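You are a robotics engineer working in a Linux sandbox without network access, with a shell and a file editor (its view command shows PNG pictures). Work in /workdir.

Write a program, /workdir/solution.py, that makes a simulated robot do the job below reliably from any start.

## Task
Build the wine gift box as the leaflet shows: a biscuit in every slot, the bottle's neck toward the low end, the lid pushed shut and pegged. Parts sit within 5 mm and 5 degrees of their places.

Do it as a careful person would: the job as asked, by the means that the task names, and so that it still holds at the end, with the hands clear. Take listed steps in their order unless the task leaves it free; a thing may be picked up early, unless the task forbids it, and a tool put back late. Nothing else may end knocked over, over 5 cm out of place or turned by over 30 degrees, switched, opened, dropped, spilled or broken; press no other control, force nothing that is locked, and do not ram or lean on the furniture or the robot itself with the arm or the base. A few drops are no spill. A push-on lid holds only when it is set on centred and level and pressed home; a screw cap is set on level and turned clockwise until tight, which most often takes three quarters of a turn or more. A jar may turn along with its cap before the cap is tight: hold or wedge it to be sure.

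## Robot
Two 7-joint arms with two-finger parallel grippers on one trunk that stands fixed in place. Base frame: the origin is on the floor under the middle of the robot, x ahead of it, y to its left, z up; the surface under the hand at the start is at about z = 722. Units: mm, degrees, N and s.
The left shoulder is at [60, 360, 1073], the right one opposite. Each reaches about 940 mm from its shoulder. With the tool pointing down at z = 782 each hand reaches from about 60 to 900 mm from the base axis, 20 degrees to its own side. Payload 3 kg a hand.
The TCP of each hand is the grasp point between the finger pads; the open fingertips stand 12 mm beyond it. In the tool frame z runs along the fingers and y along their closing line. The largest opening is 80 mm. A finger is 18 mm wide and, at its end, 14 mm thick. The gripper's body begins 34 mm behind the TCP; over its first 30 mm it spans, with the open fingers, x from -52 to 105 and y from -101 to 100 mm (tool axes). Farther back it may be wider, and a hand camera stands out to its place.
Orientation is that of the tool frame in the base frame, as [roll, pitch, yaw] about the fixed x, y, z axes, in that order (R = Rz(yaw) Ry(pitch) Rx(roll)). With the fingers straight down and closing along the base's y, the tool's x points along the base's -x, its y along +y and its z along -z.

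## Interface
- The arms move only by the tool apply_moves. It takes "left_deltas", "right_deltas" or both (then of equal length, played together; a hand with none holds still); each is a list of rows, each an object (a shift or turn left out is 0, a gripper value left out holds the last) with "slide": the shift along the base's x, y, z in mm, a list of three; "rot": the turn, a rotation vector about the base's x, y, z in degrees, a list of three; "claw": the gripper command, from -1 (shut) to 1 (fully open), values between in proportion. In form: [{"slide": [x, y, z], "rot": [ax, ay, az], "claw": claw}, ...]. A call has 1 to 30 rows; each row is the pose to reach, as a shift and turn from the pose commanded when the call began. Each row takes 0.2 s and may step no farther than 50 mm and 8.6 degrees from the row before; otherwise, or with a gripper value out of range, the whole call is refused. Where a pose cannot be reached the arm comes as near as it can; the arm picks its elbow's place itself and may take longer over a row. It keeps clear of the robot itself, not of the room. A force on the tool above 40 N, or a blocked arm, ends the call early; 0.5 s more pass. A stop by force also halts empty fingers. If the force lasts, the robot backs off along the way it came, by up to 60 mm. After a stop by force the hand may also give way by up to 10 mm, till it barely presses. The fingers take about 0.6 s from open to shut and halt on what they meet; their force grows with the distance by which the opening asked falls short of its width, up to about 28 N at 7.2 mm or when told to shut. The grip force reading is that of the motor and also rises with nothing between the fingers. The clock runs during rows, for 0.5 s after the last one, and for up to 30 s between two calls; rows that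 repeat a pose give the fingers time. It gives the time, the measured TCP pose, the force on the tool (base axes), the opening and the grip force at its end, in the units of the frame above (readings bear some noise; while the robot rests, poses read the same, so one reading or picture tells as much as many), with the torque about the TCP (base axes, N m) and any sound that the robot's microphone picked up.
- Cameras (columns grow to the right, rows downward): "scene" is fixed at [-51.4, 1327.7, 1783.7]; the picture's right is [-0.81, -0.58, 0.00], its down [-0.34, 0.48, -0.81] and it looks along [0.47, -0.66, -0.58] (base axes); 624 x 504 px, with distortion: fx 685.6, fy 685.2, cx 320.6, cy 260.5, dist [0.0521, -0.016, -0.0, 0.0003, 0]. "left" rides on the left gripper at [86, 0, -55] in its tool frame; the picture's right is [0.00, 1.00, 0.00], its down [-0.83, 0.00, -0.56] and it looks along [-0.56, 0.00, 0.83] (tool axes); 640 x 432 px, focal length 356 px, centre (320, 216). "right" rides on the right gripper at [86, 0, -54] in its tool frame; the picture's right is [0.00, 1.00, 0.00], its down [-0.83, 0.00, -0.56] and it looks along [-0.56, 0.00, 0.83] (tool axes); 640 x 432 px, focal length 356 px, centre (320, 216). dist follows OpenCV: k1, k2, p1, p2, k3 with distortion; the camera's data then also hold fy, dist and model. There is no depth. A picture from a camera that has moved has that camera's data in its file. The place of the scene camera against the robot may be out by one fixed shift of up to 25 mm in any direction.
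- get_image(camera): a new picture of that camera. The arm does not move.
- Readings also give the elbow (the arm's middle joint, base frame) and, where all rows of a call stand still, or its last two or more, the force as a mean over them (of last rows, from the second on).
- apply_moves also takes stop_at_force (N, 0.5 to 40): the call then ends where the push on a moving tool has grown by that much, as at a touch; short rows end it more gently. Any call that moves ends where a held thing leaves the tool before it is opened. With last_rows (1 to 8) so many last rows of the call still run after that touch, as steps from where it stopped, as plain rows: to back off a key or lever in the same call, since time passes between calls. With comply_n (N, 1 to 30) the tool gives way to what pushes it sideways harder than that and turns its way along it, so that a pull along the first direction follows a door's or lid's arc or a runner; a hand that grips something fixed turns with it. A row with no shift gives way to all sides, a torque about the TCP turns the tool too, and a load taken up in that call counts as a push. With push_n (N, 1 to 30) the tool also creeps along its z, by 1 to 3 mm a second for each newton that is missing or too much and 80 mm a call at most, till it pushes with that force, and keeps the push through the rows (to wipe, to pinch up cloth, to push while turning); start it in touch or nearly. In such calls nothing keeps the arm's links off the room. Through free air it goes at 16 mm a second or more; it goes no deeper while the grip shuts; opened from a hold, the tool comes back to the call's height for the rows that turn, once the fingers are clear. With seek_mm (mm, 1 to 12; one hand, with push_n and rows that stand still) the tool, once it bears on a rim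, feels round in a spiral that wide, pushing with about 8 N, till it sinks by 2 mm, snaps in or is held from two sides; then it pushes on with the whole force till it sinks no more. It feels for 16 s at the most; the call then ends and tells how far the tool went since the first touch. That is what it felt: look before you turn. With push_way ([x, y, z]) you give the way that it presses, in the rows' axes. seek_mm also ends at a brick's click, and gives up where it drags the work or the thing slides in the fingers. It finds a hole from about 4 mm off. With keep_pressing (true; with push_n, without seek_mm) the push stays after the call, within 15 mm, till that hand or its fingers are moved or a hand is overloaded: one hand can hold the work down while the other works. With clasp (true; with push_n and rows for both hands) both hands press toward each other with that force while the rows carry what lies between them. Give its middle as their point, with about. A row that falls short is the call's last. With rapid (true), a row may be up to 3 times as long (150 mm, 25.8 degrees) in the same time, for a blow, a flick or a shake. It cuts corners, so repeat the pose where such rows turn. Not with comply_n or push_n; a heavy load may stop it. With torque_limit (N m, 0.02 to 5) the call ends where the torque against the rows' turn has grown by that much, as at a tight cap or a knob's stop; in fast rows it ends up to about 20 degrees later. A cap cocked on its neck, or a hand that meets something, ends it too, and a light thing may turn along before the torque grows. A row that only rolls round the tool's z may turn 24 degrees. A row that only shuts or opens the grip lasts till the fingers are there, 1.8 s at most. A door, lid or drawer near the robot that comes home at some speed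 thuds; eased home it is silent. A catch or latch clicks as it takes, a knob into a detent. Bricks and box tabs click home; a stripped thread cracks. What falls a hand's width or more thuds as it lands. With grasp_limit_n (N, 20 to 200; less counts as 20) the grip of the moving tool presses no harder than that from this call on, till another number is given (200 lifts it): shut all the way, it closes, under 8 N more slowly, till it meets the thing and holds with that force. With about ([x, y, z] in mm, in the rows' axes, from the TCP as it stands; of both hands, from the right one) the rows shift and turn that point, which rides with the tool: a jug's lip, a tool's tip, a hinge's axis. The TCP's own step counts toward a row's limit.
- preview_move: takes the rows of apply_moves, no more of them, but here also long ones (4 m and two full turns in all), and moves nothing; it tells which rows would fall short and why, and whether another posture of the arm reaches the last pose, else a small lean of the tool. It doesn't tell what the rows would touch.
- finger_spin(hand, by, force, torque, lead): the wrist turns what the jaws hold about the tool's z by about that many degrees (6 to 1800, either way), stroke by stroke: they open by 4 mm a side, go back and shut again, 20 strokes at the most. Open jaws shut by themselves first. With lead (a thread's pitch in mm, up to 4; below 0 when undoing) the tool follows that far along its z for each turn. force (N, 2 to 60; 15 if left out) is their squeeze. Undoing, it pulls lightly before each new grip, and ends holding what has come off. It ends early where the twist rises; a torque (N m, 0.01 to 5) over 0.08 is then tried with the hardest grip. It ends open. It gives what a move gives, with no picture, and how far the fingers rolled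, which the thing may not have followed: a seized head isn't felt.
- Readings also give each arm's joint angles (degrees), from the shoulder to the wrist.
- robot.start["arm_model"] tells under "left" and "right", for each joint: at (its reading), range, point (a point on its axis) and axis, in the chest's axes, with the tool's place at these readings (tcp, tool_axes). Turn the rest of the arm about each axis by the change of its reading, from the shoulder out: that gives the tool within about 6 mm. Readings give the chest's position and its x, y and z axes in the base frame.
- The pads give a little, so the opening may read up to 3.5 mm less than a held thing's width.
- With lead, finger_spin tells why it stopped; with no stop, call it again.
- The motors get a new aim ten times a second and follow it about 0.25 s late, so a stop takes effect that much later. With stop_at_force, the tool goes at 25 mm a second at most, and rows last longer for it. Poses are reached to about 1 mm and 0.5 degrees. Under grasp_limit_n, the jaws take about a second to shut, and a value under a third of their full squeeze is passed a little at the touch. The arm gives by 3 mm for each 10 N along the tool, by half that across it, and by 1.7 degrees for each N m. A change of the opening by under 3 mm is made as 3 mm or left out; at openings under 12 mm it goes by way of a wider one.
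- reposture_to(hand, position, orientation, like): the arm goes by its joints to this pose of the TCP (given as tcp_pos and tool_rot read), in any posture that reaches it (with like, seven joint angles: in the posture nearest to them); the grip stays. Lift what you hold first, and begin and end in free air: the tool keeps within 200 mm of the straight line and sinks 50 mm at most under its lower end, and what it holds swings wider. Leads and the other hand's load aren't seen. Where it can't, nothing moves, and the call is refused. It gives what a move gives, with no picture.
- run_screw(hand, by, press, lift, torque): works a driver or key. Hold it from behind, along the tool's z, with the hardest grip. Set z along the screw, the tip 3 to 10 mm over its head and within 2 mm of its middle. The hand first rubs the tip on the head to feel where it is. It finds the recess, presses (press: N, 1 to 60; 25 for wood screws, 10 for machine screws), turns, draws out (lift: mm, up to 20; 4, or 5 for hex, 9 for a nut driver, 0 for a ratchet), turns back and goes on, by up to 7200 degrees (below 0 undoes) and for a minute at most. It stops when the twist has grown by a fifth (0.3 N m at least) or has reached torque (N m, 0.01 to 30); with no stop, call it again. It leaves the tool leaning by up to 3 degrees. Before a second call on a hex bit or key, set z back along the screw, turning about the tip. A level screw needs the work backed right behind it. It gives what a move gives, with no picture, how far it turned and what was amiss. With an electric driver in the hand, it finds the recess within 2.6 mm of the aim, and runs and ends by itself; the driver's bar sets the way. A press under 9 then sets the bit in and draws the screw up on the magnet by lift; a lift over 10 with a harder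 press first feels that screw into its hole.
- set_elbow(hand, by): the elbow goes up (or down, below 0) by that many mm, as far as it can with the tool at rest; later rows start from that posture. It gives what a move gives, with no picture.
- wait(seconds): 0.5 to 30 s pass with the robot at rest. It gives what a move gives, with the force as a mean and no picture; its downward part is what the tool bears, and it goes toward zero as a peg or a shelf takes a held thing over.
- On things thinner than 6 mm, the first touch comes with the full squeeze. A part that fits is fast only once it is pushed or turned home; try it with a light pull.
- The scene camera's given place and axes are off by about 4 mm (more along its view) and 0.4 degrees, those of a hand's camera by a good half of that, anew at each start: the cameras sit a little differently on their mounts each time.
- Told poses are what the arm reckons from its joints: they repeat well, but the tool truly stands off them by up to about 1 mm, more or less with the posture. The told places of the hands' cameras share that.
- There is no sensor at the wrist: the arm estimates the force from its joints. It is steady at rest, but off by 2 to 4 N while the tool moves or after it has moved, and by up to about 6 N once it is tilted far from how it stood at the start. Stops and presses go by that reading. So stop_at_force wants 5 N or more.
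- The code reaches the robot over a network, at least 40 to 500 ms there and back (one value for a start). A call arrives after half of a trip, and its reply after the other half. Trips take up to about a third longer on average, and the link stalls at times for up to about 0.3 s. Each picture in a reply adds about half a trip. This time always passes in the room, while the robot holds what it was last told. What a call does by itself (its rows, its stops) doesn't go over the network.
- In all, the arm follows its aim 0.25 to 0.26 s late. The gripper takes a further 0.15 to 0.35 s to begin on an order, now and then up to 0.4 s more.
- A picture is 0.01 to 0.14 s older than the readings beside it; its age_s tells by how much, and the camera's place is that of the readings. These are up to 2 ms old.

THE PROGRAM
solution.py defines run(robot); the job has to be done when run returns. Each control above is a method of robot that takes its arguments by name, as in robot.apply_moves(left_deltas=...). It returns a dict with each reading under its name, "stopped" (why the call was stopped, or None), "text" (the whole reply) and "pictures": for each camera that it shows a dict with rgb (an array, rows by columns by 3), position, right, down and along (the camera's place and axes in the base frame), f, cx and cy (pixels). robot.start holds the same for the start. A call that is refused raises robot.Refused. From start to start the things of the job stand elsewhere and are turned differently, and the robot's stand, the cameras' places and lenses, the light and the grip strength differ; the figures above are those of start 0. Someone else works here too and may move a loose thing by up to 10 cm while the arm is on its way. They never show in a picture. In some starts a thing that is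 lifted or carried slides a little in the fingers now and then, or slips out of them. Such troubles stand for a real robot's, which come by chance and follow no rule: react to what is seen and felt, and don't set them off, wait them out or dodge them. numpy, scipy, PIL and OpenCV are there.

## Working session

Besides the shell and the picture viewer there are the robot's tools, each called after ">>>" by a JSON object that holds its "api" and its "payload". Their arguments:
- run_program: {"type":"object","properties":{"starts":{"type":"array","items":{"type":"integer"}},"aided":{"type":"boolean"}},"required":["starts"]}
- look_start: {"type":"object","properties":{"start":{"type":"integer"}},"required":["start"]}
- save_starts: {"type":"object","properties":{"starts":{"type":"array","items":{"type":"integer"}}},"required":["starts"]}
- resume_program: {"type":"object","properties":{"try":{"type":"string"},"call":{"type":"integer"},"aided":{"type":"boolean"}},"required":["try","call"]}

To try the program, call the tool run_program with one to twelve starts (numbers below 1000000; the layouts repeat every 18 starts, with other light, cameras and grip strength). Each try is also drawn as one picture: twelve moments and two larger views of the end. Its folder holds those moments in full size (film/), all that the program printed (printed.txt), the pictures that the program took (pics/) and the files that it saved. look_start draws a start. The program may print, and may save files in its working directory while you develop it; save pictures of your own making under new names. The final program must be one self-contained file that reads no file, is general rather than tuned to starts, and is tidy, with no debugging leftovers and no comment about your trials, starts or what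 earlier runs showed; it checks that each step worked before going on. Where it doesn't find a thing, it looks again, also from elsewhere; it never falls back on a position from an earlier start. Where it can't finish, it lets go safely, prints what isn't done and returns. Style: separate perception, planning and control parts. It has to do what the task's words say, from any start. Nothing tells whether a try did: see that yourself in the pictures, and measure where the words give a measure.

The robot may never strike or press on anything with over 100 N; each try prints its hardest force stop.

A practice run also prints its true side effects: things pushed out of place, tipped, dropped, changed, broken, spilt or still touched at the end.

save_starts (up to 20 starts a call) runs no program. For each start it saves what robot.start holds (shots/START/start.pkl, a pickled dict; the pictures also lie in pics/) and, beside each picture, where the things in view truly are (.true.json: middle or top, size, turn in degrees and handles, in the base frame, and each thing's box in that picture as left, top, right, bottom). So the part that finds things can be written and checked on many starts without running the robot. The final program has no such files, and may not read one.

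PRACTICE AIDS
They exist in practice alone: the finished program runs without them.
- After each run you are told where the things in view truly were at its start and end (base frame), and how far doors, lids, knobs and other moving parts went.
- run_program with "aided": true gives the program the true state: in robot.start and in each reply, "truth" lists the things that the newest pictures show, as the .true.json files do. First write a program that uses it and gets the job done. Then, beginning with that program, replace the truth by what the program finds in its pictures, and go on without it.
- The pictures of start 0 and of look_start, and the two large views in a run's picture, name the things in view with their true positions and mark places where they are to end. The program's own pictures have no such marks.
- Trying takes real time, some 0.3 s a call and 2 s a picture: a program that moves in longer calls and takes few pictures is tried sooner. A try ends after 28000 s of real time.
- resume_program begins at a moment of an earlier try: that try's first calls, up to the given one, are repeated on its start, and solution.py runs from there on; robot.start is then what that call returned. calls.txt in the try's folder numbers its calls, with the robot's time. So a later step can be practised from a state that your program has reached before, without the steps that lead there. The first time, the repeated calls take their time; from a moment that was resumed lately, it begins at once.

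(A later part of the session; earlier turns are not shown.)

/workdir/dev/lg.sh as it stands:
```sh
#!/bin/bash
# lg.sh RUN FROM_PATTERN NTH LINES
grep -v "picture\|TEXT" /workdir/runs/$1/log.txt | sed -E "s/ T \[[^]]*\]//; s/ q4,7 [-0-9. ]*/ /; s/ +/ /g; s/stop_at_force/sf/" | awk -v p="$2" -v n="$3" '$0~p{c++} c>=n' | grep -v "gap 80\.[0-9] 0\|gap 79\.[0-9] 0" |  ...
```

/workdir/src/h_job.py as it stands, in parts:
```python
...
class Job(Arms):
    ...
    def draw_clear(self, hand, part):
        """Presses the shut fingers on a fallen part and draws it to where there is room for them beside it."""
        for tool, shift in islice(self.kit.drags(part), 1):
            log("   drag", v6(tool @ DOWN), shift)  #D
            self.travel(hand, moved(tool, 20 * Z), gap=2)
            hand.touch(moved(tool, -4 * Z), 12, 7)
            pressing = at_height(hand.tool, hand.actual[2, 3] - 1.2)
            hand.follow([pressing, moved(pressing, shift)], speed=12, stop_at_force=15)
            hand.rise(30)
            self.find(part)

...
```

>>> {"api": "run_program", "payload": {"starts": [40,41,42,43,44,45]}}

```text
start 40: the program ran to its end; ended at 495 s after 165 calls; force stops 0; side effects: none; picture: runs/050_start40/film.png
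truly, at the start (base frame, mm): beech biscuit middle [675.0, 305.0, 749.0], turned 0.0 degrees; beech biscuit middle [675.0, 271.0, 749.0], turned 0.0 degrees; beech biscuit middle [675.0, 237.0, 749.0], turned 0.0 degrees; beech biscuit middle [675.0, 203.0, 749.0], turned 0.0 degrees; beech biscuit middle [675.0, 169.0, 749.0], turned 0.0 degrees; beech biscuit middle [675.0, 135.0, 749.0], turned 0.0 degrees; trimmed box side middle [725.0, 384.0, 779.0], turned 0.0 degrees; trimmed box side middle [725.0, 439.0, 779.0], turned 0.0 degrees; tall box end middle [650.0, 498.0, 779.0], turned 0.0 degrees; low box end middle [800.0, 498.0, 771.0], turned 0.0 degrees; walnut body yoke middle [650.0, 555.0, 754.0], turned 0.0 degrees; walnut neck yoke middle [800.0, 555.0, 761.0], turned 0.0 degrees; small wine bottle middle [725.0, -25.0, 769.0], turned 0.0 degrees; thin pine lid middle [725.0, -145.0, 759.0], turned 0.0 degrees; red lid peg middle [561.0, 213.0, 738.0], turned -6.0 degrees; gift box parts board middle [725.0, 190.0, 743.0], turned -90.0 degrees
truly, at the end (base frame, mm): beech biscuit middle [675.0, 305.0, 749.0], turned 0.0 degrees; beech biscuit middle [675.0, 271.0, 749.0], turned 0.0 degrees; beech biscuit middle [675.0, 237.0, 749.0], turned 0.0 degrees; beech biscuit middle [675.0, 203.0, 749.0], turned 0.0 degrees; beech biscuit middle [584.0, 627.0, 724.0], turned 101.0 degrees; beech biscuit middle [832.0, 105.0, 751.0], turned -90.0 degrees; trimmed box side middle [679.0, 670.0, 767.0], turned 0.0 degrees; trimmed box side middle [725.0, 439.0, 779.0], turned 0.0 degrees; tall box end middle [650.0, 498.0, 779.0], turned 0.0 degrees; low box end middle [800.0, 498.0, 771.0], turned 0.0 degrees; walnut body yoke middle [650.0, 555.0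, 754.0], turned 0.0 degrees; walnut neck yoke middle [800.0, 555.0, 761.0], turned 0.0 degrees; small wine bottle middle [725.0, -25.0, 769.0], turned 0.0 degrees; thin pine lid middle [725.0, -145.0, 759.0], turned 0.0 degrees; red lid peg middle [561.0, 213.0, 738.0], turned -6.0 degrees; gift box parts board middle [725.0, 190.0, 743.0], turned -90.0 degrees
plan {'biscuit 2': [1.7], 'biscuit 4': [1.8], 'biscuit 6': [1.1]}
Trying again: the biscuit 2 slipped out of the fingers.
Trying again: the biscuit 2 slipped out of the fingers.
Trying again: there is no way to take the biscuit 2.
Trying again: there is no way to take the biscuit 2.
Trying again: there is no way to take the biscuit 2.
Trying again: there is no way to take the biscuit 2.
Trying again: there is no way to take the biscuit 2.
Trying again: there is no way to take the biscuit 2.
Stopped: the biscuit 2 could not be put in its place. Not done: biscuit_2, biscuit_3, biscuit_4, biscuit_5, biscuit_6, far_side, near_side, tall_end, low_end, body_yoke, neck_yoke, bottle, start_lid, shut_lid, peg, last_check.
real 684 calls 165 pictures 39

start 41: the program ran to its end; ended at 477 s after 262 calls; force stops 0; side effects: none; picture: runs/050_start41/film.png
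truly, at the start (base frame, mm): beech biscuit middle [675.0, 305.0, 749.0], turned 0.0 degrees; beech biscuit middle [675.0, 271.0, 749.0], turned 0.0 degrees; beech biscuit middle [675.0, 237.0, 749.0], turned 0.0 degrees; beech biscuit middle [675.0, 203.0, 749.0], turned 0.0 degrees; beech biscuit middle [675.0, 169.0, 749.0], turned 0.0 degrees; beech biscuit middle [675.0, 135.0, 749.0], turned 0.0 degrees; trimmed box side middle [725.0, 384.0, 779.0], turned 0.0 degrees; trimmed box side middle [725.0, 439.0, 779.0], turned 0.0 degrees; tall box end middle [650.0, 498.0, 779.0], turned 0.0 degrees; low box end middle [800.0, 498.0, 771.0], turned 0.0 degrees; walnut body yoke middle [650.0, 555.0, 754.0], turned 0.0 degrees; walnut neck yoke middle [800.0, 555.0, 761.0], turned 0.0 degrees; small wine bottle middle [725.0, -25.0, 769.0], turned 0.0 degrees; thin pine lid middle [725.0, -145.0, 759.0], turned 0.0 degrees; red lid peg middle [594.0, 239.0, 750.0], turned -139.0 degrees; gift box parts board middle [725.0, 190.0, 743.0], turned -90.0 degrees
truly, at the end (base frame, mm): beech biscuit middle [725.0, 274.0, 751.0], turned 91.0 degrees; beech biscuit middle [779.0, 325.0, 751.0], turned 0.0 degrees; beech biscuit middle [832.0, 275.0, 751.0], turned 90.0 degrees; beech biscuit middle [725.0, 103.0, 751.0], turned -90.0 degrees; beech biscuit middle [779.0, 54.0, 751.0], turned 0.0 degrees; beech biscuit middle [832.0, 103.0, 751.0], turned 90.0 degrees; trimmed box side middle [680.0, 668.0, 767.0], turned 0.0 degrees; trimmed box side middle [725.0, 438.0, 779.0], turned 0.0 degrees; tall box end middle [650.0, 498.0, 779.0], turned 0.0 degrees; low box end middle [800.0, 498.0, 771.0], turned 0.0 degrees; walnut body yoke middle [650.0, 555.0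, 754.0], turned 0.0 degrees; walnut neck yoke middle [800.0, 555.0, 761.0], turned 0.0 degrees; small wine bottle middle [725.0, -25.0, 769.0], turned 0.0 degrees; thin pine lid middle [725.0, -145.0, 759.0], turned 0.0 degrees; red lid peg middle [594.0, 239.0, 750.0], turned -139.0 degrees; gift box parts board middle [725.0, 190.0, 743.0], turned -90.0 degrees
plan {'biscuit 1': [4.3], 'biscuit 3': [2.5], 'biscuit 5': [3.1]}
Trying again: the biscuit 1 slipped out of the fingers.
Trying again: the biscuit 3 slipped out of the fingers.
Trying again: the biscuit 5 slipped out of the fingers.
real 579 calls 262 pictures 55

start 42: the program ran to its end; ended at 454 s after 238 calls; force stops 0; side effects: none; picture: runs/050_start42/film.png
truly, at the start (base frame, mm): beech biscuit middle [675.0, 305.0, 749.0], turned 0.0 degrees; beech biscuit middle [675.0, 271.0, 749.0], turned 0.0 degrees; beech biscuit middle [675.0, 237.0, 749.0], turned 0.0 degrees; beech biscuit middle [675.0, 203.0, 749.0], turned 0.0 degrees; beech biscuit middle [675.0, 169.0, 749.0], turned 0.0 degrees; beech biscuit middle [675.0, 135.0, 749.0], turned 0.0 degrees; trimmed box side middle [725.0, 384.0, 779.0], turned 0.0 degrees; trimmed box side middle [725.0, 439.0, 779.0], turned 0.0 degrees; tall box end middle [650.0, 498.0, 779.0], turned 0.0 degrees; low box end middle [800.0, 498.0, 771.0], turned 0.0 degrees; walnut body yoke middle [650.0, 555.0, 754.0], turned 0.0 degrees; walnut neck yoke middle [800.0, 555.0, 761.0], turned 0.0 degrees; small wine bottle middle [725.0, -25.0, 769.0], turned 0.0 degrees; thin pine lid middle [725.0, -145.0, 759.0], turned 0.0 degrees; red lid peg middle [619.0, 156.0, 750.0], turned -57.0 degrees; gift box parts board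 middle [725.0, 190.0, 743.0], turned -90.0 degrees
truly, at the end (base frame, mm): beech biscuit middle [724.0, 275.0, 751.0], turned 91.0 degrees; beech biscuit middle [777.0, 325.0, 751.0], turned 1.0 degrees; beech biscuit middle [831.0, 275.0, 751.0], turned 91.0 degrees; beech biscuit middle [726.0, 104.0, 751.0], turned -89.0 degrees; beech biscuit middle [782.0, 54.0, 751.0], turned 1.0 degrees; beech biscuit middle [833.0, 105.0, 751.0], turned -89.0 degrees; trimmed box side middle [679.0, 668.0, 767.0], turned 0.0 degrees; trimmed box side middle [725.0, 439.0, 779.0], turned 0.0 degrees; tall box end middle [650.0, 498.0, 779.0], turned 0.0 degrees; low box end middle [800.0, 498.0, 771.0], turned 0.0 degrees; walnut body yoke middle [650.0, 555.0, 754.0], turned 0.0 degrees; walnut neck yoke middle [800.0, 555.0, 761.0], turned 0.0 degrees; small wine bottle middle [725.0, -25.0, 769.0], turned 0.0 degrees; thin pine lid middle [725.0, -145.0, 759.0], turned 0.0 degrees; red lid peg middle [619.0, 156.0, 750.0], turned -57.0 degrees; gift box parts board middle [725.0, 190.0, 743.0], turned -90.0 degrees
plan {'biscuit 2': [4.4], 'biscuit 4': [2.3], 'biscuit 6': [3.6]}
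Trying again: the biscuit 2 slipped out of the fingers.
Trying again: the biscuit 4 slipped out of the fingers.
Trying again: the biscuit 6 slipped out of the fingers.
real 552 calls 238 pictures 53

start 43: the program ran to its end; ended at 512 s after 264 calls; force stops 0; side effects: none; picture: runs/050_start43/film.png
truly, at the start (base frame, mm): beech biscuit middle [675.0, 305.0, 749.0], turned 0.0 degrees; beech biscuit middle [675.0, 271.0, 749.0], turned 0.0 degrees; beech biscuit middle [675.0, 237.0, 749.0], turned 0.0 degrees; beech biscuit middle [675.0, 203.0, 749.0], turned 0.0 degrees; beech biscuit middle [675.0, 169.0, 749.0], turned 0.0 degrees; beech biscuit middle [675.0, 135.0, 749.0], turned 0.0 degrees; trimmed box side middle [725.0, 384.0, 779.0], turned 0.0 degrees; trimmed box side middle [725.0, 439.0, 779.0], turned 0.0 degrees; tall box end middle [650.0, 498.0, 779.0], turned 0.0 degrees; low box end middle [800.0, 498.0, 771.0], turned 0.0 degrees; walnut body yoke middle [650.0, 555.0, 754.0], turned 0.0 degrees; walnut neck yoke middle [800.0, 555.0, 761.0], turned 0.0 degrees; small wine bottle middle [725.0, -25.0, 769.0], turned 0.0 degrees; thin pine lid middle [725.0, -145.0, 759.0], turned 0.0 degrees; red lid peg middle [560.0, 193.0, 738.0], turned -136.0 degrees; plywood offcut middle [102.0, 850.0, 749.0], turned 3.0 degrees
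truly, at the end (base frame, mm): beech biscuit middle [724.0, 275.0, 751.0], turned 90.0 degrees; beech biscuit middle [777.0, 325.0, 751.0], turned 0.0 degrees; beech biscuit middle [831.0, 274.0, 751.0], turned 90.0 degrees; beech biscuit middle [724.0, 105.0, 751.0], turned -90.0 degrees; beech biscuit middle [778.0, 54.0, 751.0], turned 0.0 degrees; beech biscuit middle [831.0, 105.0, 751.0], turned -90.0 degrees; trimmed box side middle [680.0, 669.0, 767.0], turned 0.0 degrees; trimmed box side middle [725.0, 439.0, 779.0], turned 0.0 degrees; tall box end middle [650.0, 498.0, 779.0], turned 0.0 degrees; low box end middle [800.0, 498.0, 771.0], turned 0.0 degrees; walnut body yoke middle [650.0, 555.0, 754.0], turned 0.0 degrees; walnut neck yoke middle [800.0, 555.0, 761.0], turned 0.0 degrees; small wine bottle middle [725.0, -25.0, 769.0], turned 0.0 degrees; thin pine lid middle [725.0, -145.0, 759.0], turned 0.0 degrees; red lid peg middle [560.0, 193.0, 738.0], turned -136.0 degrees; gift box parts board middle [725.0, 190.0, 743.0], turned -90.0 degrees
plan {'biscuit 2': [2.5], 'biscuit 4': [1.5], 'biscuit 6': [2.3]}
Trying again: the biscuit 2 slipped out of the fingers.
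Trying again: the biscuit 4 slipped out of the fingers.
Trying again: the biscuit 6 slipped out of the fingers.
real 615 calls 264 pictures 56

start 44: the program ran to its end; ended at 1013 s after 326 calls; force stops 0; side effects: none; picture: runs/050_start44/film.png
truly, at the start (base frame, mm): beech biscuit middle [675.0, 305.0, 749.0], turned 0.0 degrees; beech biscuit middle [675.0, 271.0, 749.0], turned 0.0 degrees; beech biscuit middle [675.0, 237.0, 749.0], turned 0.0 degrees; beech biscuit middle [675.0, 203.0, 749.0], turned 0.0 degrees; beech biscuit middle [675.0, 169.0, 749.0], turned 0.0 degrees; beech biscuit middle [675.0, 135.0, 749.0], turned 0.0 degrees; trimmed box side middle [725.0, 384.0, 779.0], turned 0.0 degrees; trimmed box side middle [725.0, 439.0, 779.0], turned 0.0 degrees; tall box end middle [650.0, 498.0, 779.0], turned 0.0 degrees; low box end middle [800.0, 498.0, 771.0], turned 0.0 degrees; walnut body yoke middle [650.0, 555.0, 754.0], turned 0.0 degrees; walnut neck yoke middle [800.0, 555.0, 761.0], turned 0.0 degrees; small wine bottle middle [725.0, -25.0, 769.0], turned 0.0 degrees; thin pine lid middle [725.0, -145.0, 759.0], turned 0.0 degrees; red lid peg middle [567.0, 125.0, 750.0], turned -17.0 degrees; gift box parts board middle [725.0, 190.0, 743.0], turned -90.0 degrees
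truly, at the end (base frame, mm): beech biscuit middle [675.0, 305.0, 749.0], turned 0.0 degrees; beech biscuit middle [675.0, 271.0, 749.0], turned 0.0 degrees; beech biscuit middle [832.0, 279.0, 751.0], turned 90.0 degrees; beech biscuit middle [725.0, 109.0, 751.0], turned -90.0 degrees; beech biscuit middle [778.0, 58.0, 751.0], turned -180.0 degrees; beech biscuit middle [832.0, 109.0, 751.0], turned 90.0 degrees; trimmed box side middle [680.0, 669.0, 767.0], turned 0.0 degrees; trimmed box side middle [725.0, 438.0, 779.0], turned 0.0 degrees; tall box end middle [650.0, 498.0, 779.0], turned 0.0 degrees; low box end middle [800.0, 498.0, 771.0], turned 0.0 degrees; walnut body yoke middle [650.0, 555.0, 754.0], turned 0.0 degrees; walnut neck yoke middle [800.0, 555.0, 761.0], turned 0.0 degrees; small wine bottle middle [725.0, -25.0, 769.0], turned 0.0 degrees; thin pine lid middle [725.0, -145.0, 759.0], turned 0.0 degrees; red lid peg middle [567.0, 125.0, 750.0], turned -17.0 degrees; gift box parts board middle [725.0, 190.0, 743.0], turned -90.0 degrees
plan {'biscuit 2': [4.2], 'biscuit 4': [4.4], 'biscuit 6': [2.1]}
Trying again: the biscuit 2 slipped out of the fingers.
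Trying again: the biscuit 4 slipped out of the fingers.
Trying again: there is no way to take the biscuit 4.
Trying again: there is no way to take the biscuit 5.
Trying again: there is no way to take the biscuit 5.
Trying again: there is no way to take the biscuit 5.
Trying again: there is no way to take the biscuit 5.
Trying again: there is no way to take the biscuit 5.
Trying again: there is no way to take the biscuit 5.
Trying again: there is no way to take the biscuit 5.
Trying again: there is no way to take the biscuit 5.
Stopped: the biscuit 5 could not be put in its place. Not done: biscuit_5, biscuit_6, far_side, near_side, tall_end, low_end, body_yoke, neck_yoke, bottle, start_lid, shut_lid, peg, last_check.
real 1318 calls 326 pictures 72

start 45: the program ran to its end; ended at 436 s after 234 calls; force stops 0; side effects: none; picture: runs/050_start45/film.png
truly, at the start (base frame, mm): beech biscuit middle [675.0, 305.0, 749.0], turned 0.0 degrees; beech biscuit middle [675.0, 271.0, 749.0], turned 0.0 degrees; beech biscuit middle [675.0, 237.0, 749.0], turned 0.0 degrees; beech biscuit middle [675.0, 203.0, 749.0], turned 0.0 degrees; beech biscuit middle [675.0, 169.0, 749.0], turned 0.0 degrees; beech biscuit middle [675.0, 135.0, 749.0], turned 0.0 degrees; trimmed box side middle [725.0, 384.0, 779.0], turned 0.0 degrees; trimmed box side middle [725.0, 439.0, 779.0], turned 0.0 degrees; tall box end middle [650.0, 498.0, 779.0], turned 0.0 degrees; low box end middle [800.0, 498.0, 771.0], turned 0.0 degrees; walnut body yoke middle [650.0, 555.0, 754.0], turned 0.0 degrees; walnut neck yoke middle [800.0, 555.0, 761.0], turned 0.0 degrees; small wine bottle middle [725.0, -25.0, 769.0], turned 0.0 degrees; thin pine lid middle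 [725.0, -145.0, 759.0], turned 0.0 degrees; red lid peg middle [625.0, 122.0, 750.0], turned 6.0 degrees
truly, at the end (base frame, mm): beech biscuit middle [724.0, 272.0, 751.0], turned 91.0 degrees; beech biscuit middle [777.0, 325.0, 751.0], turned 1.0 degrees; beech biscuit middle [831.0, 275.0, 751.0], turned 90.0 degrees; beech biscuit middle [780.0, 54.0, 751.0], turned 1.0 degrees; beech biscuit middle [832.0, 105.0, 751.0], turned -90.0 degrees; trimmed box side middle [681.0, 669.0, 767.0], turned 0.0 degrees; trimmed box side middle [725.0, 438.0, 779.0], turned 0.0 degrees; tall box end middle [650.0, 498.0, 779.0], turned 0.0 degrees; low box end middle [800.0, 498.0, 771.0], turned 0.0 degrees; walnut body yoke middle [650.0, 555.0, 754.0], turned 0.0 degrees; walnut neck yoke middle [800.0, 555.0, 761.0], turned 0.0 degrees; small wine bottle middle [725.0, -25.0, 769.0], turned 0.0 degrees; thin pine lid middle [725.0, -145.0, 759.0], turned 0.0 degrees; red lid peg middle [625.0, 122.0, 750.0], turned 6.0 degrees; gift box parts board middle [725.0, 190.0, 743.0], turned -90.0 degrees; slotted box bottom middle [778.0, 190.0, 743.0], turned -90.0 degrees
plan {'biscuit 2': [3.2], 'biscuit 4': [3.5], 'biscuit 6': [2.1]}
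Trying again: the biscuit 2 slipped out of the fingers.
Trying again: the biscuit 4 slipped out of the fingers.
Trying again: the biscuit 6 slipped out of the fingers.
real 534 calls 234 pictures 52
```

```bash
cd /workdir && bash dev/lg.sh 050_start40 DROP 1 60 170
```

```text
 DROP biscuit 2 [691.53 150.1 773.43 0. 0.1 -0.3 ]
#98 t196.8 l n1 [0. 0. 0.] [0. 0. 0.] -1.0 -> [692.2 150.3 788.7] lag [0.1 0.2 0.2] [180. 0. 179.7] F [-0.5 0.5 -0.5] gap 0.0 21.2 
>> Trying again: the biscuit 2 slipped out of the fingers.
#99 t198.7 l n6 [ 0. 0. 30.] [0. 0. 0.] -> [692.5 150.4 818.8] lag [0.4 0.3 0.3] [180. 0. 179.7] F [-0.6 1.4 -1.7] gap 0.0 22.0 
 fit find biscuit 2 [722.95 274.85 746.34 0.32 0.02 -88.76] 36/48
 fit find biscuit 2 [675.9 179.31 751.96 -0.23 -0.31 85. ] 55/80
 preview left hand would fall short: row 5 (row 5: joint 5 at its end (1 is at the shoulder); short by 37.0 mm and 0.0 degrees; no clear po
 preview left hand would fall short: row 5 (row 5: joint 5 at its end (1 is at the shoulder); short by 37.0 mm and 0.0 degrees; no clear po
grip biscuit 2 [675.51 175.55 768.03 -0.25 24.69 84.9 ] [541.28 669.68 819.65 0. -65. -0.02]
#110 t221.3 l n12 [ 32.12 55.49 -142.76] [-22.78 13.79 52.39] 0.75 -> [675.9 176. 803.2] lag [0.5 0.6 0.2] [-179.8 -24.7 -95.2] F [-0.5 1.2 -0.5] gap 69.9 0.1 
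 fingers [-0.19 4. 0.05 4. ]
 fit biscuit 2 [-0.28 -0. -0.33 -0. -0. -0.06] 20/20
#112 t222.8 l n2 [ 0.1 0.38 -19.32] [ 0. 0. -0.06] -> [675.8 176.1 784.4] lag [0.3 0.3 0.7] [-179.8 -24.7 -95.2] F [ 0.6 1.1 -0.4] gap 69.9 0.0 
#113 t224.7 l n6 [ 0.07 0.08 -16. ] [ 0. 0. -0.] {'sf': 12} -> [676.3 176.6 767.4] lag [ 0.8 0.8 -0.3] [-179.8 -24.7 -95.2] F [-0.4 0.7 -1.2] gap 69.9 0.0 
#114 t225.8 l n2 [ 0.01 0.02 -3. ] [ 0. -0. 0.] {'sf': 8} -> [676.3 176.4 766.2] lag [0.8 0.5 1.5] [-179.6 -24.7 -95.3] F [-0.5 1.3 2.3] gap 69.9 0.0 
#115 t226.9 l n2 [0. 0. 1.49] [0. 0. 0.] -> [676.3 176.5 766.3] lag [0.8 0.6 0.1] [-179.7 -24.7 -95.2] F [0.3 1.2 0.1] gap 69.9 0.1 
#116 t229.1 l n1 [0. 0. 0.] [0. 0. 0.] -1.0 -> [676.4 176.5 766.3] lag [0.9 0.6 0.1] [-179.8 -24.7 -95.2] F [ 0.9 1. -0.4] gap 54.5 28.8 
#117 t230.2 l n2 [0. 0. 0.] [0. 0. 0.] -> [676.4 176.5 766.4] lag [0.9 0.6 0.2] [-179.8 -24.7 -95.2] F [ 1. 1.1 -0.5] gap 54.5 29.4 
#118 t232.1 l n6 [ 0. 0. 25.] [0. 0. 0.] -> [676.1 176.3 791.3] lag [0.6 0.4 0.1] [-179.8 -24.7 -95.2] F [0.6 1.2 0. ] gap 54.5 29.3 
#119 t239.4 l n30 [-44.31 164.61 68.71] [ 21.81 -23.74 -21.85] -> [631.3 340.6 860. ] lag [0.1 0.1 0.1] [-164. 3.4 -120.3] F [ 0.8 0.7 -0.4] gap 54.5 29.2 
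#120 t247.2 l n30 [-69.97 259.91 0. ] [ 34.43 -37.48 -34.5 ] -> [561.2 600.7 860.1] lag [-0.1 0.3 0.2] [-166.2 53.5 -158.9] F [ 0.7 -0.6 -0.9] gap 54.5 28.4 
#121 t251.3 l n17 [-18.66 69.31 -30.53] [ 9.18 -9.99 -9.2 ] -> [543.1 669.7 829.6] lag [0.5 0. 0.2] [-179.5 65.3 -179.3] F [ 0.5 0.8 -2.2] gap 54.5 29.0 
#122 t253.5 l n6 [ -0. 0. -12.] [ 0. 0.07 -0.02] {'sf': 8} -> [542.9 670.8 820.1] lag [0.3 1.1 0. ] [-179.5 65.5 -179.3] F [ 0.7 1.2 -1.4] gap 32.2 0.0 stopped in row 6 (
>> Trying again: the biscuit 2 slipped out of the fingers.
#123 t255.4 l n6 [ 0. 0. 30.] [0. 0. 0.] -> [542.7 669.9 850.1] lag [0.1 0.2 0. ] [179.6 65. 179.3] F [ 0.2 0.5 -3.5] gap 17.7 29.0 
 fit find biscuit 2 [617.38 560.79 744.11 0.08 -0.05 2.9 ] 24/42
 fit find biscuit 2 [ 583.6 626.68 724.96 -0.53 0.2 -170.14] 74/80
>> Trying again: there is no way to take the biscuit 2.
 fit find biscuit 2 [624.44 549.52 741.41 0.6 -0.02 -1.46] 32/56
 fit find biscuit 2 [ 583.65 626.59 724.84 -0.51 0.45 -170.87] 71/80
>> Trying again: there is no way to take the biscuit 2.
 fit find biscuit 2 [629.53 550.08 738.83 0.31 -0.01 -3.15] 31/48
 fit find biscuit 2 [ 584.05 627.03 724.17 -0.43 0.23 -170.79] 71/80
>> Trying again: there is no way to take the biscuit 2.
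 fit find biscuit 2 [622.32 549.14 742.22 0.31 0.1 -0.84] 30/56
 fit find biscuit 2 [ 583.52 626.33 725.12 -0.55 0.53 -170.6 ] 73/80
>> Trying again: there is no way to take the biscuit 2.
 fit find biscuit 2 [619.61 546.19 754.47 0.25 0.11 -0.6 ] 35/72
 fit find biscuit 2 [ 584.31 627.76 723.64 0.24 -0.42 -169.24] 69/80
>> Trying again: there is no way to take the biscuit 2.
 fit find biscuit 2 [622.33 547.84 748.68 0.53 0.1 -1.2 ] 35/72
 fit find biscuit 2 [ 583.68 626.84 724.67 -0.74 0.43 -170.75] 70/80
>> Trying again: there is no way to take the biscuit 2.
>> Stopped: the biscuit 2 could not be put in its place. Not done: biscuit_2, biscuit_3, biscuit_4, biscuit_5, biscuit_6, far_side, near_side, tall_end, low_end, body_yok
```

```bash
cd /workdir && grep -n "DROP\|>>\|^grip\|drag\|== \|fit find\|fit bottom" runs/050_start44/log.txt | sed -E "s/ +/ /g" | awk '/DROP biscuit 4/{p=1} p' | cut -c1-170 | head -70
```

```text
237: DROP biscuit 4 [806.73 268.55 771.82 0.1 0. 75.9 ]
239:>> Trying again: the biscuit 4 slipped out of the fingers.
245: fit find biscuit 4 [822.5 276.03 757.62 0.16 -0.07 -86.43] 38/64
246: fit find biscuit 4 [789.23 255.57 752.37 -1.07 0.54 154.94] 77/80
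247: drag [789.19 255.55 766.37 0. 0. -0. ] [-10.87 5.08 0. ]
257: fit find biscuit 4 [826.93 276.08 748.27 0.04 0.02 -90.95] 42/64
258: fit find biscuit 4 [780.88 258.99 752.37 -1. 0.07 153.61] 71/80
259:>> Trying again: there is no way to take the biscuit 4.
265: fit find biscuit 4 [827.96 276.82 746.3 0.2 -0.05 -86.92] 33/48
266: fit find biscuit 4 [780.44 258.89 753.11 -1.02 0.28 153.66] 72/80
267:grip biscuit 4 [776.25 260.68 767.03 1.04 11.72 -26.12] [588.76 439.06 838.8 180. 78. 0.04]
293: fit find biscuit 4 [526.27 381.86 728.38 0.5 -0. -89.82] 35/64
294: fit find biscuit 4 [679.45 402.72 826.28 -0.21 0.62 86.63] 35/80
297: fit find biscuit 4 [602.54 440.18 833.98 0.36 -0.39 91.43] 93/120
298: fit find biscuit 4 [653.96 466. 823.65 0.45 -0.14 -87.6 ] 40/120
299:grip biscuit 4 [602.64 440.08 848.98 -0.36 0.39 -88.57] [831.54 275.22 765.29 -0. 0. 90.45]
312: fit bottom [-3.49 2.05 -0.03 0. -0. -0.3 ] 55/55
316: fit bottom [-0.04 0.35 0.2 -0. 0. 0. ] 46/47
327: fit bottom [ 0.2 0.36 -0.07 0. -0. 0.03] 68/76
329:== biscuit_4 at call 258 t=636.5 real 757
330:>> Trying again: there is no way to take the biscuit 5.
334: fit bottom [-1.29 -1.07 0.83 0. 0. 0.08] 39/43
341: fit bottom [ 1.09 0.99 -0.97 0. 0. -0.14] 196/211
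346: fit find biscuit 5 [674.09 270.93 748.54 0.24 -0.05 0.14] 44/64
347: fit find biscuit 5 [721.6 279.13 751.25 0.48 0.12 -7.16] 36/80
348:>> Trying again: there is no way to take the biscuit 5.
354: fit find biscuit 5 [674.9 271.15 747.19 0.32 0.05 0.04] 42/64
355: fit find biscuit 5 [721.97 273.06 751.86 -0.14 0.2 178.64] 33/80
356:>> Trying again: there is no way to take the biscuit 5.
362: fit find biscuit 5 [673.47 271.02 749.35 0.12 0. 0.09] 44/64
363: fit find biscuit 5 [721.3 282.13 752.13 -0.25 -0.1 9.27] 32/80
364:>> Trying again: there is no way to take the biscuit 5.
370: fit find biscuit 5 [715.55 274.36 759.42 -0.01 0.02 -91.81] 53/96
371: fit find biscuit 5 [729.41 279.94 753.68 0.51 -0.22 -7.9 ] 31/80
374: fit find biscuit 5 [674.08 270.9 748.45 -0.04 0.07 0.02] 68/96
375: fit find biscuit 5 [721.18 279.65 751.54 0.06 0.07 -7.51] 51/120
376:>> Trying again: there is no way to take the biscuit 5.
382: fit find biscuit 5 [674.24 271.02 748.55 0.21 0.06 0.01] 43/64
383: fit find biscuit 5 [721.4 281.92 751.98 -0.28 -0.2 9.68] 32/80
384:>> Trying again: there is no way to take the biscuit 5.
390: fit find biscuit 5 [715.44 278.06 759.74 -0.36 -0. -89.55] 55/96
391: fit find biscuit 5 [729.79 275.69 753.17 -0.04 -0.34 0.77] 30/80
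394: fit find biscuit 5 [673.87 270.88 748.74 -0.15 0.05 0.02] 68/96
395: fit find biscuit 5 [722.53 270.12 752.1 -0.94 0.32 168.77] 52/120
396:>> Trying again: there is no way to take the biscuit 5.
402: fit find biscuit 5 [715.51 279.52 759.31 -0.23 0.01 -89.17] 53/96
403: fit find biscuit 5 [ 721.39 280.19 752.02 0.29 -0.05 -171. ] 36/80
406: fit find biscuit 5 [673.8 270.81 749.16 -0.1 0.01 0.06] 70/96
407: fit find biscuit 5 [721.67 280.41 750.8 0.54 0.2 -7.08] 53/120
408:>> Trying again: there is no way to take the biscuit 5.
409:>> Stopped: the biscuit 5 could not be put in its place. Not done: biscuit_5, biscuit_6, far_side, near_side, tall_end, low_end, body_yoke, neck_yoke, bottle, start_l
```

```bash
cd /workdir && for d in runs/050_*; do echo $d; grep "DROP\|>>\|^grip\|drag\|stop_at_force': 8}.* gap [1-6][0-9]\." $d/log.txt | sed -E "s/ T \[[^]]*\]//; s/ q4,7 [-0-9. ]*/ /; s/ +/ /g; s/stop_at_force/sf/" | awk '/DROP/{p=1;n=0} p{print; if($1=="grip" && $(NF-1)!=""){n++}} n>=2{p=0}' | grep -v ">>" | cut -c1-175; done 2>&1 | head -90
```

```text
runs/050_start40
 DROP biscuit 2 [691.53 150.1 773.43 0. 0.1 -0.3 ]
grip biscuit 2 [675.51 175.55 768.03 -0.25 24.69 84.9 ] [541.28 669.68 819.65 0. -65. -0.02]
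#114 t225.8 l n2 [ 0.01 0.02 -3. ] [ 0. -0. 0.] {'sf': 8} -> [676.3 176.4 766.2] lag [0.8 0.5 1.5] [-179.6 -24.7 -95.3] F [-0.5 1.3 2.3] gap 69.9 0.0 
#122 t253.5 l n6 [ -0. 0. -12.] [ 0. 0.07 -0.02] {'sf': 8} -> [542.9 670.8 820.1] lag [0.3 1.1 0. ] [-179.5 65.5 -179.3] F [ 0.7 1.2 -1.4] gap 32.2 0.0 stopped in row 6 (left 
runs/050_start41
 DROP biscuit 1 [799.01 110.94 772.44 0.18 -0.1 108.82]
grip biscuit 1 [780.67 122.4 765.07 -0.27 -0.56 29.31] [602.82 427.61 834.9 89.97 90. 0. ]
#104 t217.6 l n6 [ -0. 0. -12.] [0.01 0. 0. ] {'sf': 8} -> [602.9 427.5 835.1] lag [ 0.1 -0.5 -0. ] [-113.4 -90. 23.2] F [-2.8 1.8 4.6] gap 54.7 27.2 stopped in row 6 (left ha
grip biscuit 1 [599.13 437.32 853.24 1.35 -25.13 1.86] [832.18 107.28 768.21 0. -25. -89.73]
 DROP biscuit 3 [691.68 170.07 773.56 0.3 -0. -30.1 ]
grip biscuit 3 [681.67 184.89 778.17 1.3 -0.16 -14.46] [725.26 104.15 765.58 0. 0. -89.75]
grip biscuit 4 [674.91 236.65 763.8 0. 0. 0.03] [831.24 274.12 765.64 -0. -0. 90.29]
 DROP biscuit 5 [729.61 299.5 785.32 -0. -0. 0. ]
grip biscuit 5 [701.14 284.46 776.8 0.75 -0.35 0.52] [777.73 324.72 765.58 0. -0. 0.35]
grip biscuit 6 [674.88 304.65 763.8 0. 0. 0.03] [724.16 273.87 765.87 -0. -0. 90.33]
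runs/050_start42
 DROP biscuit 2 [765.65 67.33 772.06 0.1 0.2 0.5 ]
grip biscuit 2 [748.01 83.97 777.28 0.45 -0.01 1.28] [777.84 54.13 765.04 0. 0. 0.52]
grip biscuit 3 [674.31 202.52 762.67 0. 0. 0.06] [724.17 103.83 764.19 -0. 0. -89.41]
 DROP biscuit 4 [715.27 246.13 771.7 0.1 0.2 23.8 ]
grip biscuit 4 [688.97 239.63 774.64 -0.38 0.23 8.76] [829.75 274.79 764.52 0. -0. 90.73]
grip biscuit 5 [674.25 270.52 762.67 0. 0. 0.06] [776.21 324.46 764.34 0. 0. 0.65]
 DROP biscuit 6 [704.61 284.96 771.49 -0.1 0.2 57.3 ]
grip biscuit 6 [696.49 288.5 774.49 -0.03 0.14 42.65] [723.2 272.91 764.71 0. 0. 90.75]
runs/050_start43
 DROP biscuit 2 [707.98 130.15 774.69 0.2 0.2 -0.3 ]
grip biscuit 2 [692.53 136.81 766.55 0.82 11.89 -85.95] [ 589.38 439.4 840.73 -180. 78. -0.16]
#115 t240.2 l n2 [ 0.04 -0. -3. ] [0. 0. 0.] {'sf': 8} -> [693.1 136.3 765.6] lag [0.5 0.3 1.7] [179.1 -11.9 93.5] F [-2.6 0. 4.6] gap 69.9 0.0 
#122 t258.9 l n6 [ 0. 0. -12.] [-0. -0. -0.01] {'sf': 8} -> [590.6 439.6 842. ] lag [0.2 0.2 0. ] [ 0.1 -77.8 179.7] F [ 3.4 -2.7 3. ] gap 54.3 34.8 stopped in row 6 (left han
grip biscuit 2 [601.32 439.31 852.36 1.34 -0.2 -90.78] [776.44 52.51 766.19 0. -0. -0.27]
 DROP biscuit 4 [701.39 242.24 776.11 -0. -0. 15. ]
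grip biscuit 4 [678.75 236.23 765.8 -0.06 -0.13 0.1 ] [831.48 274.17 768.84 -0. -0. 89.95]
grip biscuit 5 [674.86 270.86 765.15 0. -0. -0.16] [777.88 323.56 768.87 0. -0. 0.03]
 DROP biscuit 6 [688.19 296.93 774.96 0.2 -0.1 23.6 ]
grip biscuit 6 [682.33 301.26 777.24 0.11 0.36 10.55] [723.78 274.02 769.01 -0. -0. 89.94]
runs/050_start44
 DROP biscuit 2 [759.87 74.03 771.89 0.1 -0. 0.1 ]
grip biscuit 2 [744.67 68.39 765.73 -0.8 11.15 87.61] [588.76 439.06 838.8 180. 78. 0.04]
#112 t235.2 l n2 [ 0.04 0.04 -3. ] [0. 0. 0.] {'sf': 8} -> [745.3 69. 764.6] lag [ 0.7 -0.4 1.7] [-178.9 -11. -93.9] F [-2.3 2.2 4. ] gap 69.9 0.0 
#120 t261.2 l n6 [ -0. -0. -12.] [0. 0. 0.] {'sf': 8} -> [590. 439.5 838.8] lag [ 0.2 0.4 -0. ] [ 0.7 -78.1 179.3] F [-3.9 0.8 4.1] gap 54.2 41.6 stopped in row 6 (left hand):
grip biscuit 2 [602.09 436.02 849.63 -0.02 -0.09 -91.65] [777.26 54.21 765.33 0. -0. 0.03]
 DROP biscuit 4 [806.73 268.55 771.82 0.1 0. 75.9 ]
 drag [789.19 255.55 766.37 0. 0. -0. ] [-10.87 5.08 0. ]
grip biscuit 4 [776.25 260.68 767.03 1.04 11.72 -26.12] [588.76 439.06 838.8 180. 78. 0.04]
#216 t513.8 l n2 [ 0.04 0.04 -3. ] [0. 0. 0.] {'sf': 8} -> [777.1 261.3 765.7] lag [ 0.2 -0.1 1.9] [179.3 -11.4 155.6] F [-3. 1.7 5.2] gap 69.8 0.1 
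#223 t535.8 l n6 [ -0. -0. -12.] [-0. 0. 0.] {'sf': 8} -> [589.5 439.7 839.5] lag [-0.2 0.6 -0. ] [ -0.9 -77.9 -179. ] F [-3.6 1.3 4.1] gap 54.4 41.9 stopped in row 6 (left ha
grip biscuit 4 [602.64 440.08 848.98 -0.36 0.39 -88.57] [831.54 275.22 765.29 -0. 0. 90.45]
runs/050_start45
 DROP biscuit 2 [731.53 104.97 772.21 -0.1 0.2 0. ]
grip biscuit 2 [709.84 122.79 776.85 0.02 -0.37 3.33] [777.92 53.49 765.35 -0. -0. 0.14]
grip biscuit 3 [674.68 202.04 763.37 -0. 0. -0.07] [723.94 103.73 765.19 0. -0. -89.83]
 DROP biscuit 4 [766.09 257.79 772.55 0.1 0.1 52.3 ]
grip biscuit 4 [733.5 249.54 777.97 -0.19 0.07 35.08] [831.01 273.71 765.24 -0. 0. 90.15]
grip biscuit 5 [674.77 270.04 763.37 -0. 0. -0.07] [776.83 324.03 764.97 -0. -0. 0.32]
 DROP biscuit 6 [685.6 297.98 772.26 -0. 0. 19. ]
grip biscuit 6 [678.66 303.94 762.9 0.06 -0.08 -0.14] [723.27 273.46 765.09 -0. 0. 90.26]
```

```bash
cd /workdir && cat /tmp/x_low.py; grep -n "TOPPLE\|>>\|^grip\|drag\|== \|fit find\|truth" runs/047_start91/log.txt | sed -E "s/ +/ /g" | cut -c1-170 | head -50; ls -d runs/04[5-7]*
```

```text
_fill = Job.fill
def _tfill(job, part):
    kit, hand = job.kit, job.left
    rng = np.random.default_rng(_SEED + len(part.name) + ord(part.name[0]))
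    for n in range(_N.get(part.name, 0)):
        try:
            job.pick(hand, part, [part.seat])
            while True:
                goal = pose(rng.uniform(620, 830), rng.uniform(420, 590), 734 + 16, yaw=rng.uniform(0, 360)) @ pose(roll=rng.choice([-30, 30]))
                tool = goal @ inv(hand.hold)
                if is_free('left', tool, hand.hull(40), kit.bodies(part), 12) and hand.reaches(job.path(hand, hand.tool, tool)): break
            job.travel(hand, tool)
            hand.open(30); hand.rise(60)
            part.frame = levelled(goal)
            log('   TOPPLED', part.name, v6(goal))
            for attempt in range(3):
                try:
                    job.find(part, [kit.board.frame @ part.home]); say('found', part.name, part.fallen, v6(part.frame))
                    job.make_room(hand, part, part.seat); say('  room', part.fallen, v6(part.frame))
                    if part.fallen: job.stand_up(hand, part); say('  stood', part.fallen, v6(part.frame))
                    if not part.fallen: break
                except Mishap as m:
                    say('  mishap', m); job.empty(hand)
        except Mishap as m:
            say('MISHAP', m); job.empty(hand); job.find(part)
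    _fill(job, part)
Job.fill = _tfill
_SEED = 5; _N = {'low end': 3}
def _only(job, part): _tfill(job, job.kit.ends[1])
Job.fill = _only
1:grip low end [779.68 53.89 819.96 0. -0. 0.17] [779.62 53.89 819.96 0. -0. 0.17]
3:keys ['stopped', 'text', 'taken', 'truth', 'pictures']
7: truth (779, 325, 797, 0, 0) (779, 54, 789, 0, 0)
18: TOPPLED low end [719.09 478.79 750. -30. 0. 70.23]
23: fit find low end [ 640.63 500.82 733.82 1.12 0.38 -107.75] 41/115
24: fit find low end [672.51 495.3 752.69 0.07 -0.23 72.24] 117/118
25: truth (779, 325, 797, 0, 0) (673, 496, 751, 72, 90)
26:>> found low end True [672.51 495.3 752.69 0.07 -0.23 72.24]
29:>> room True [672.51 495.3 752.69 0.07 -0.23 72.24]
32:grip low end [683.8 530.51 758.84 0.07 -0.23 72.24] [ 686.99 318.52 878.83 90.09 -0.28 -179.68]
37: truth (779, 325, 797, 0, 0) (673, 496, 751, 72, 90)
43:>> mishap the low end is not where it was thought to be
49: fit find low end [673. 491.39 753.97 -8.87 0.36 73.85] 68/152
50: fit find low end [ 672.41 495.35 752.44 0.17 -0.04 -107.67] 118/118
51: truth (779, 325, 797, 0, 0) (673, 496, 751, 72, 90)
52:>> found low end True [ 672.41 495.35 752.44 0.17 -0.04 -107.67]
53:>> room True [ 672.41 495.35 752.44 0.17 -0.04 -107.67]
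54:grip low end [ 661.17 460.11 758.46 0.17 -0.04 -107.67] [ 686.99 318.52 878.83 90.09 -0.28 -179.68]
59: truth (779, 325, 797, 0, 0) (673, 496, 751, 72, 90)
79: fit find low end [723.33 312.82 842.5 0.03 -0.31 179.99] 103/176
80: fit find low end [672.1 283.94 753.05 -2.09 1.86 -89.71] 77/96
81: truth (779, 325, 797, 0, 0) (724, 313, 879, 0, 180)
82:>> mishap the low end has fallen over again
88: fit find low end [675.74 278.89 755.13 -14.2 2.29 -88.67] 73/174
89: fit find low end [668.75 250.85 755.74 -2.94 2.82 -88.48] 77/96
90: truth (779, 325, 797, 0, 0) (724, 313, 879, 0, 180)
91:>> found low end True [668.75 250.85 755.74 -2.94 2.82 -88.48]
92:>> room True [668.75 250.85 755.74 -2.94 2.82 -88.48]
93:>> mishap there is no way to take the low end
95:>> MISHAP there is no way to take the low end
101: fit find low end [665.39 254.87 755.02 -6.73 3.09 -87.85] 71/180
102: fit find low end [ 679.52 133.68 753.35 0.24 1.19 -179.92] 91/113
103: truth (779, 325, 797, 0, 0) (724, 313, 879, 0, 180)
104:>> MISHAP there is no way to take the low end
110: fit find low end [743.54 220.34 751.23 -1.07 -0.07 -89.87] 27/27
111: fit find low end [680.37 130.44 750.48 2.13 -1.14 0.19] 91/110
112: truth (779, 325, 797, 0, 0) (724, 313, 879, 0, 180)
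114:>> Trying again: there is no way to take the low end.
120: fit find low end [679.41 140.14 750.46 -11.49 -2.75 0.37] 49/153
121: fit find low end [670.91 180.78 756.61 -5.74 -4.63 91.96] 67/103
122: truth (779, 325, 797, 0, 0) (724, 313, 879, 0, 180)
123:>> Trying again: there is no way to take the low end.
129: fit find low end [669.42 180.04 754.95 4.73 -6.13 93.87] 84/180
130: fit find low end [678.85 130.91 754.84 3.36 1.68 179.1 ] 92/114
131: truth (779, 325, 797, 0, 0) (724, 313, 879, 0, 180)
132:>> Trying again: there is no way to take the low end.
138: fit find low end [743.06 235.78 751.06 1.26 0.87 88.92] 26/26
139: fit find low end [680.32 130.55 749.85 1.31 -1.11 0.36] 90/110
140: truth (779, 325, 797, 0, 0) (724, 313, 879, 0, 180)
141:>> Trying again: there is no way to take the low end.
runs/045_start91
runs/046_start91
runs/047_start91
```

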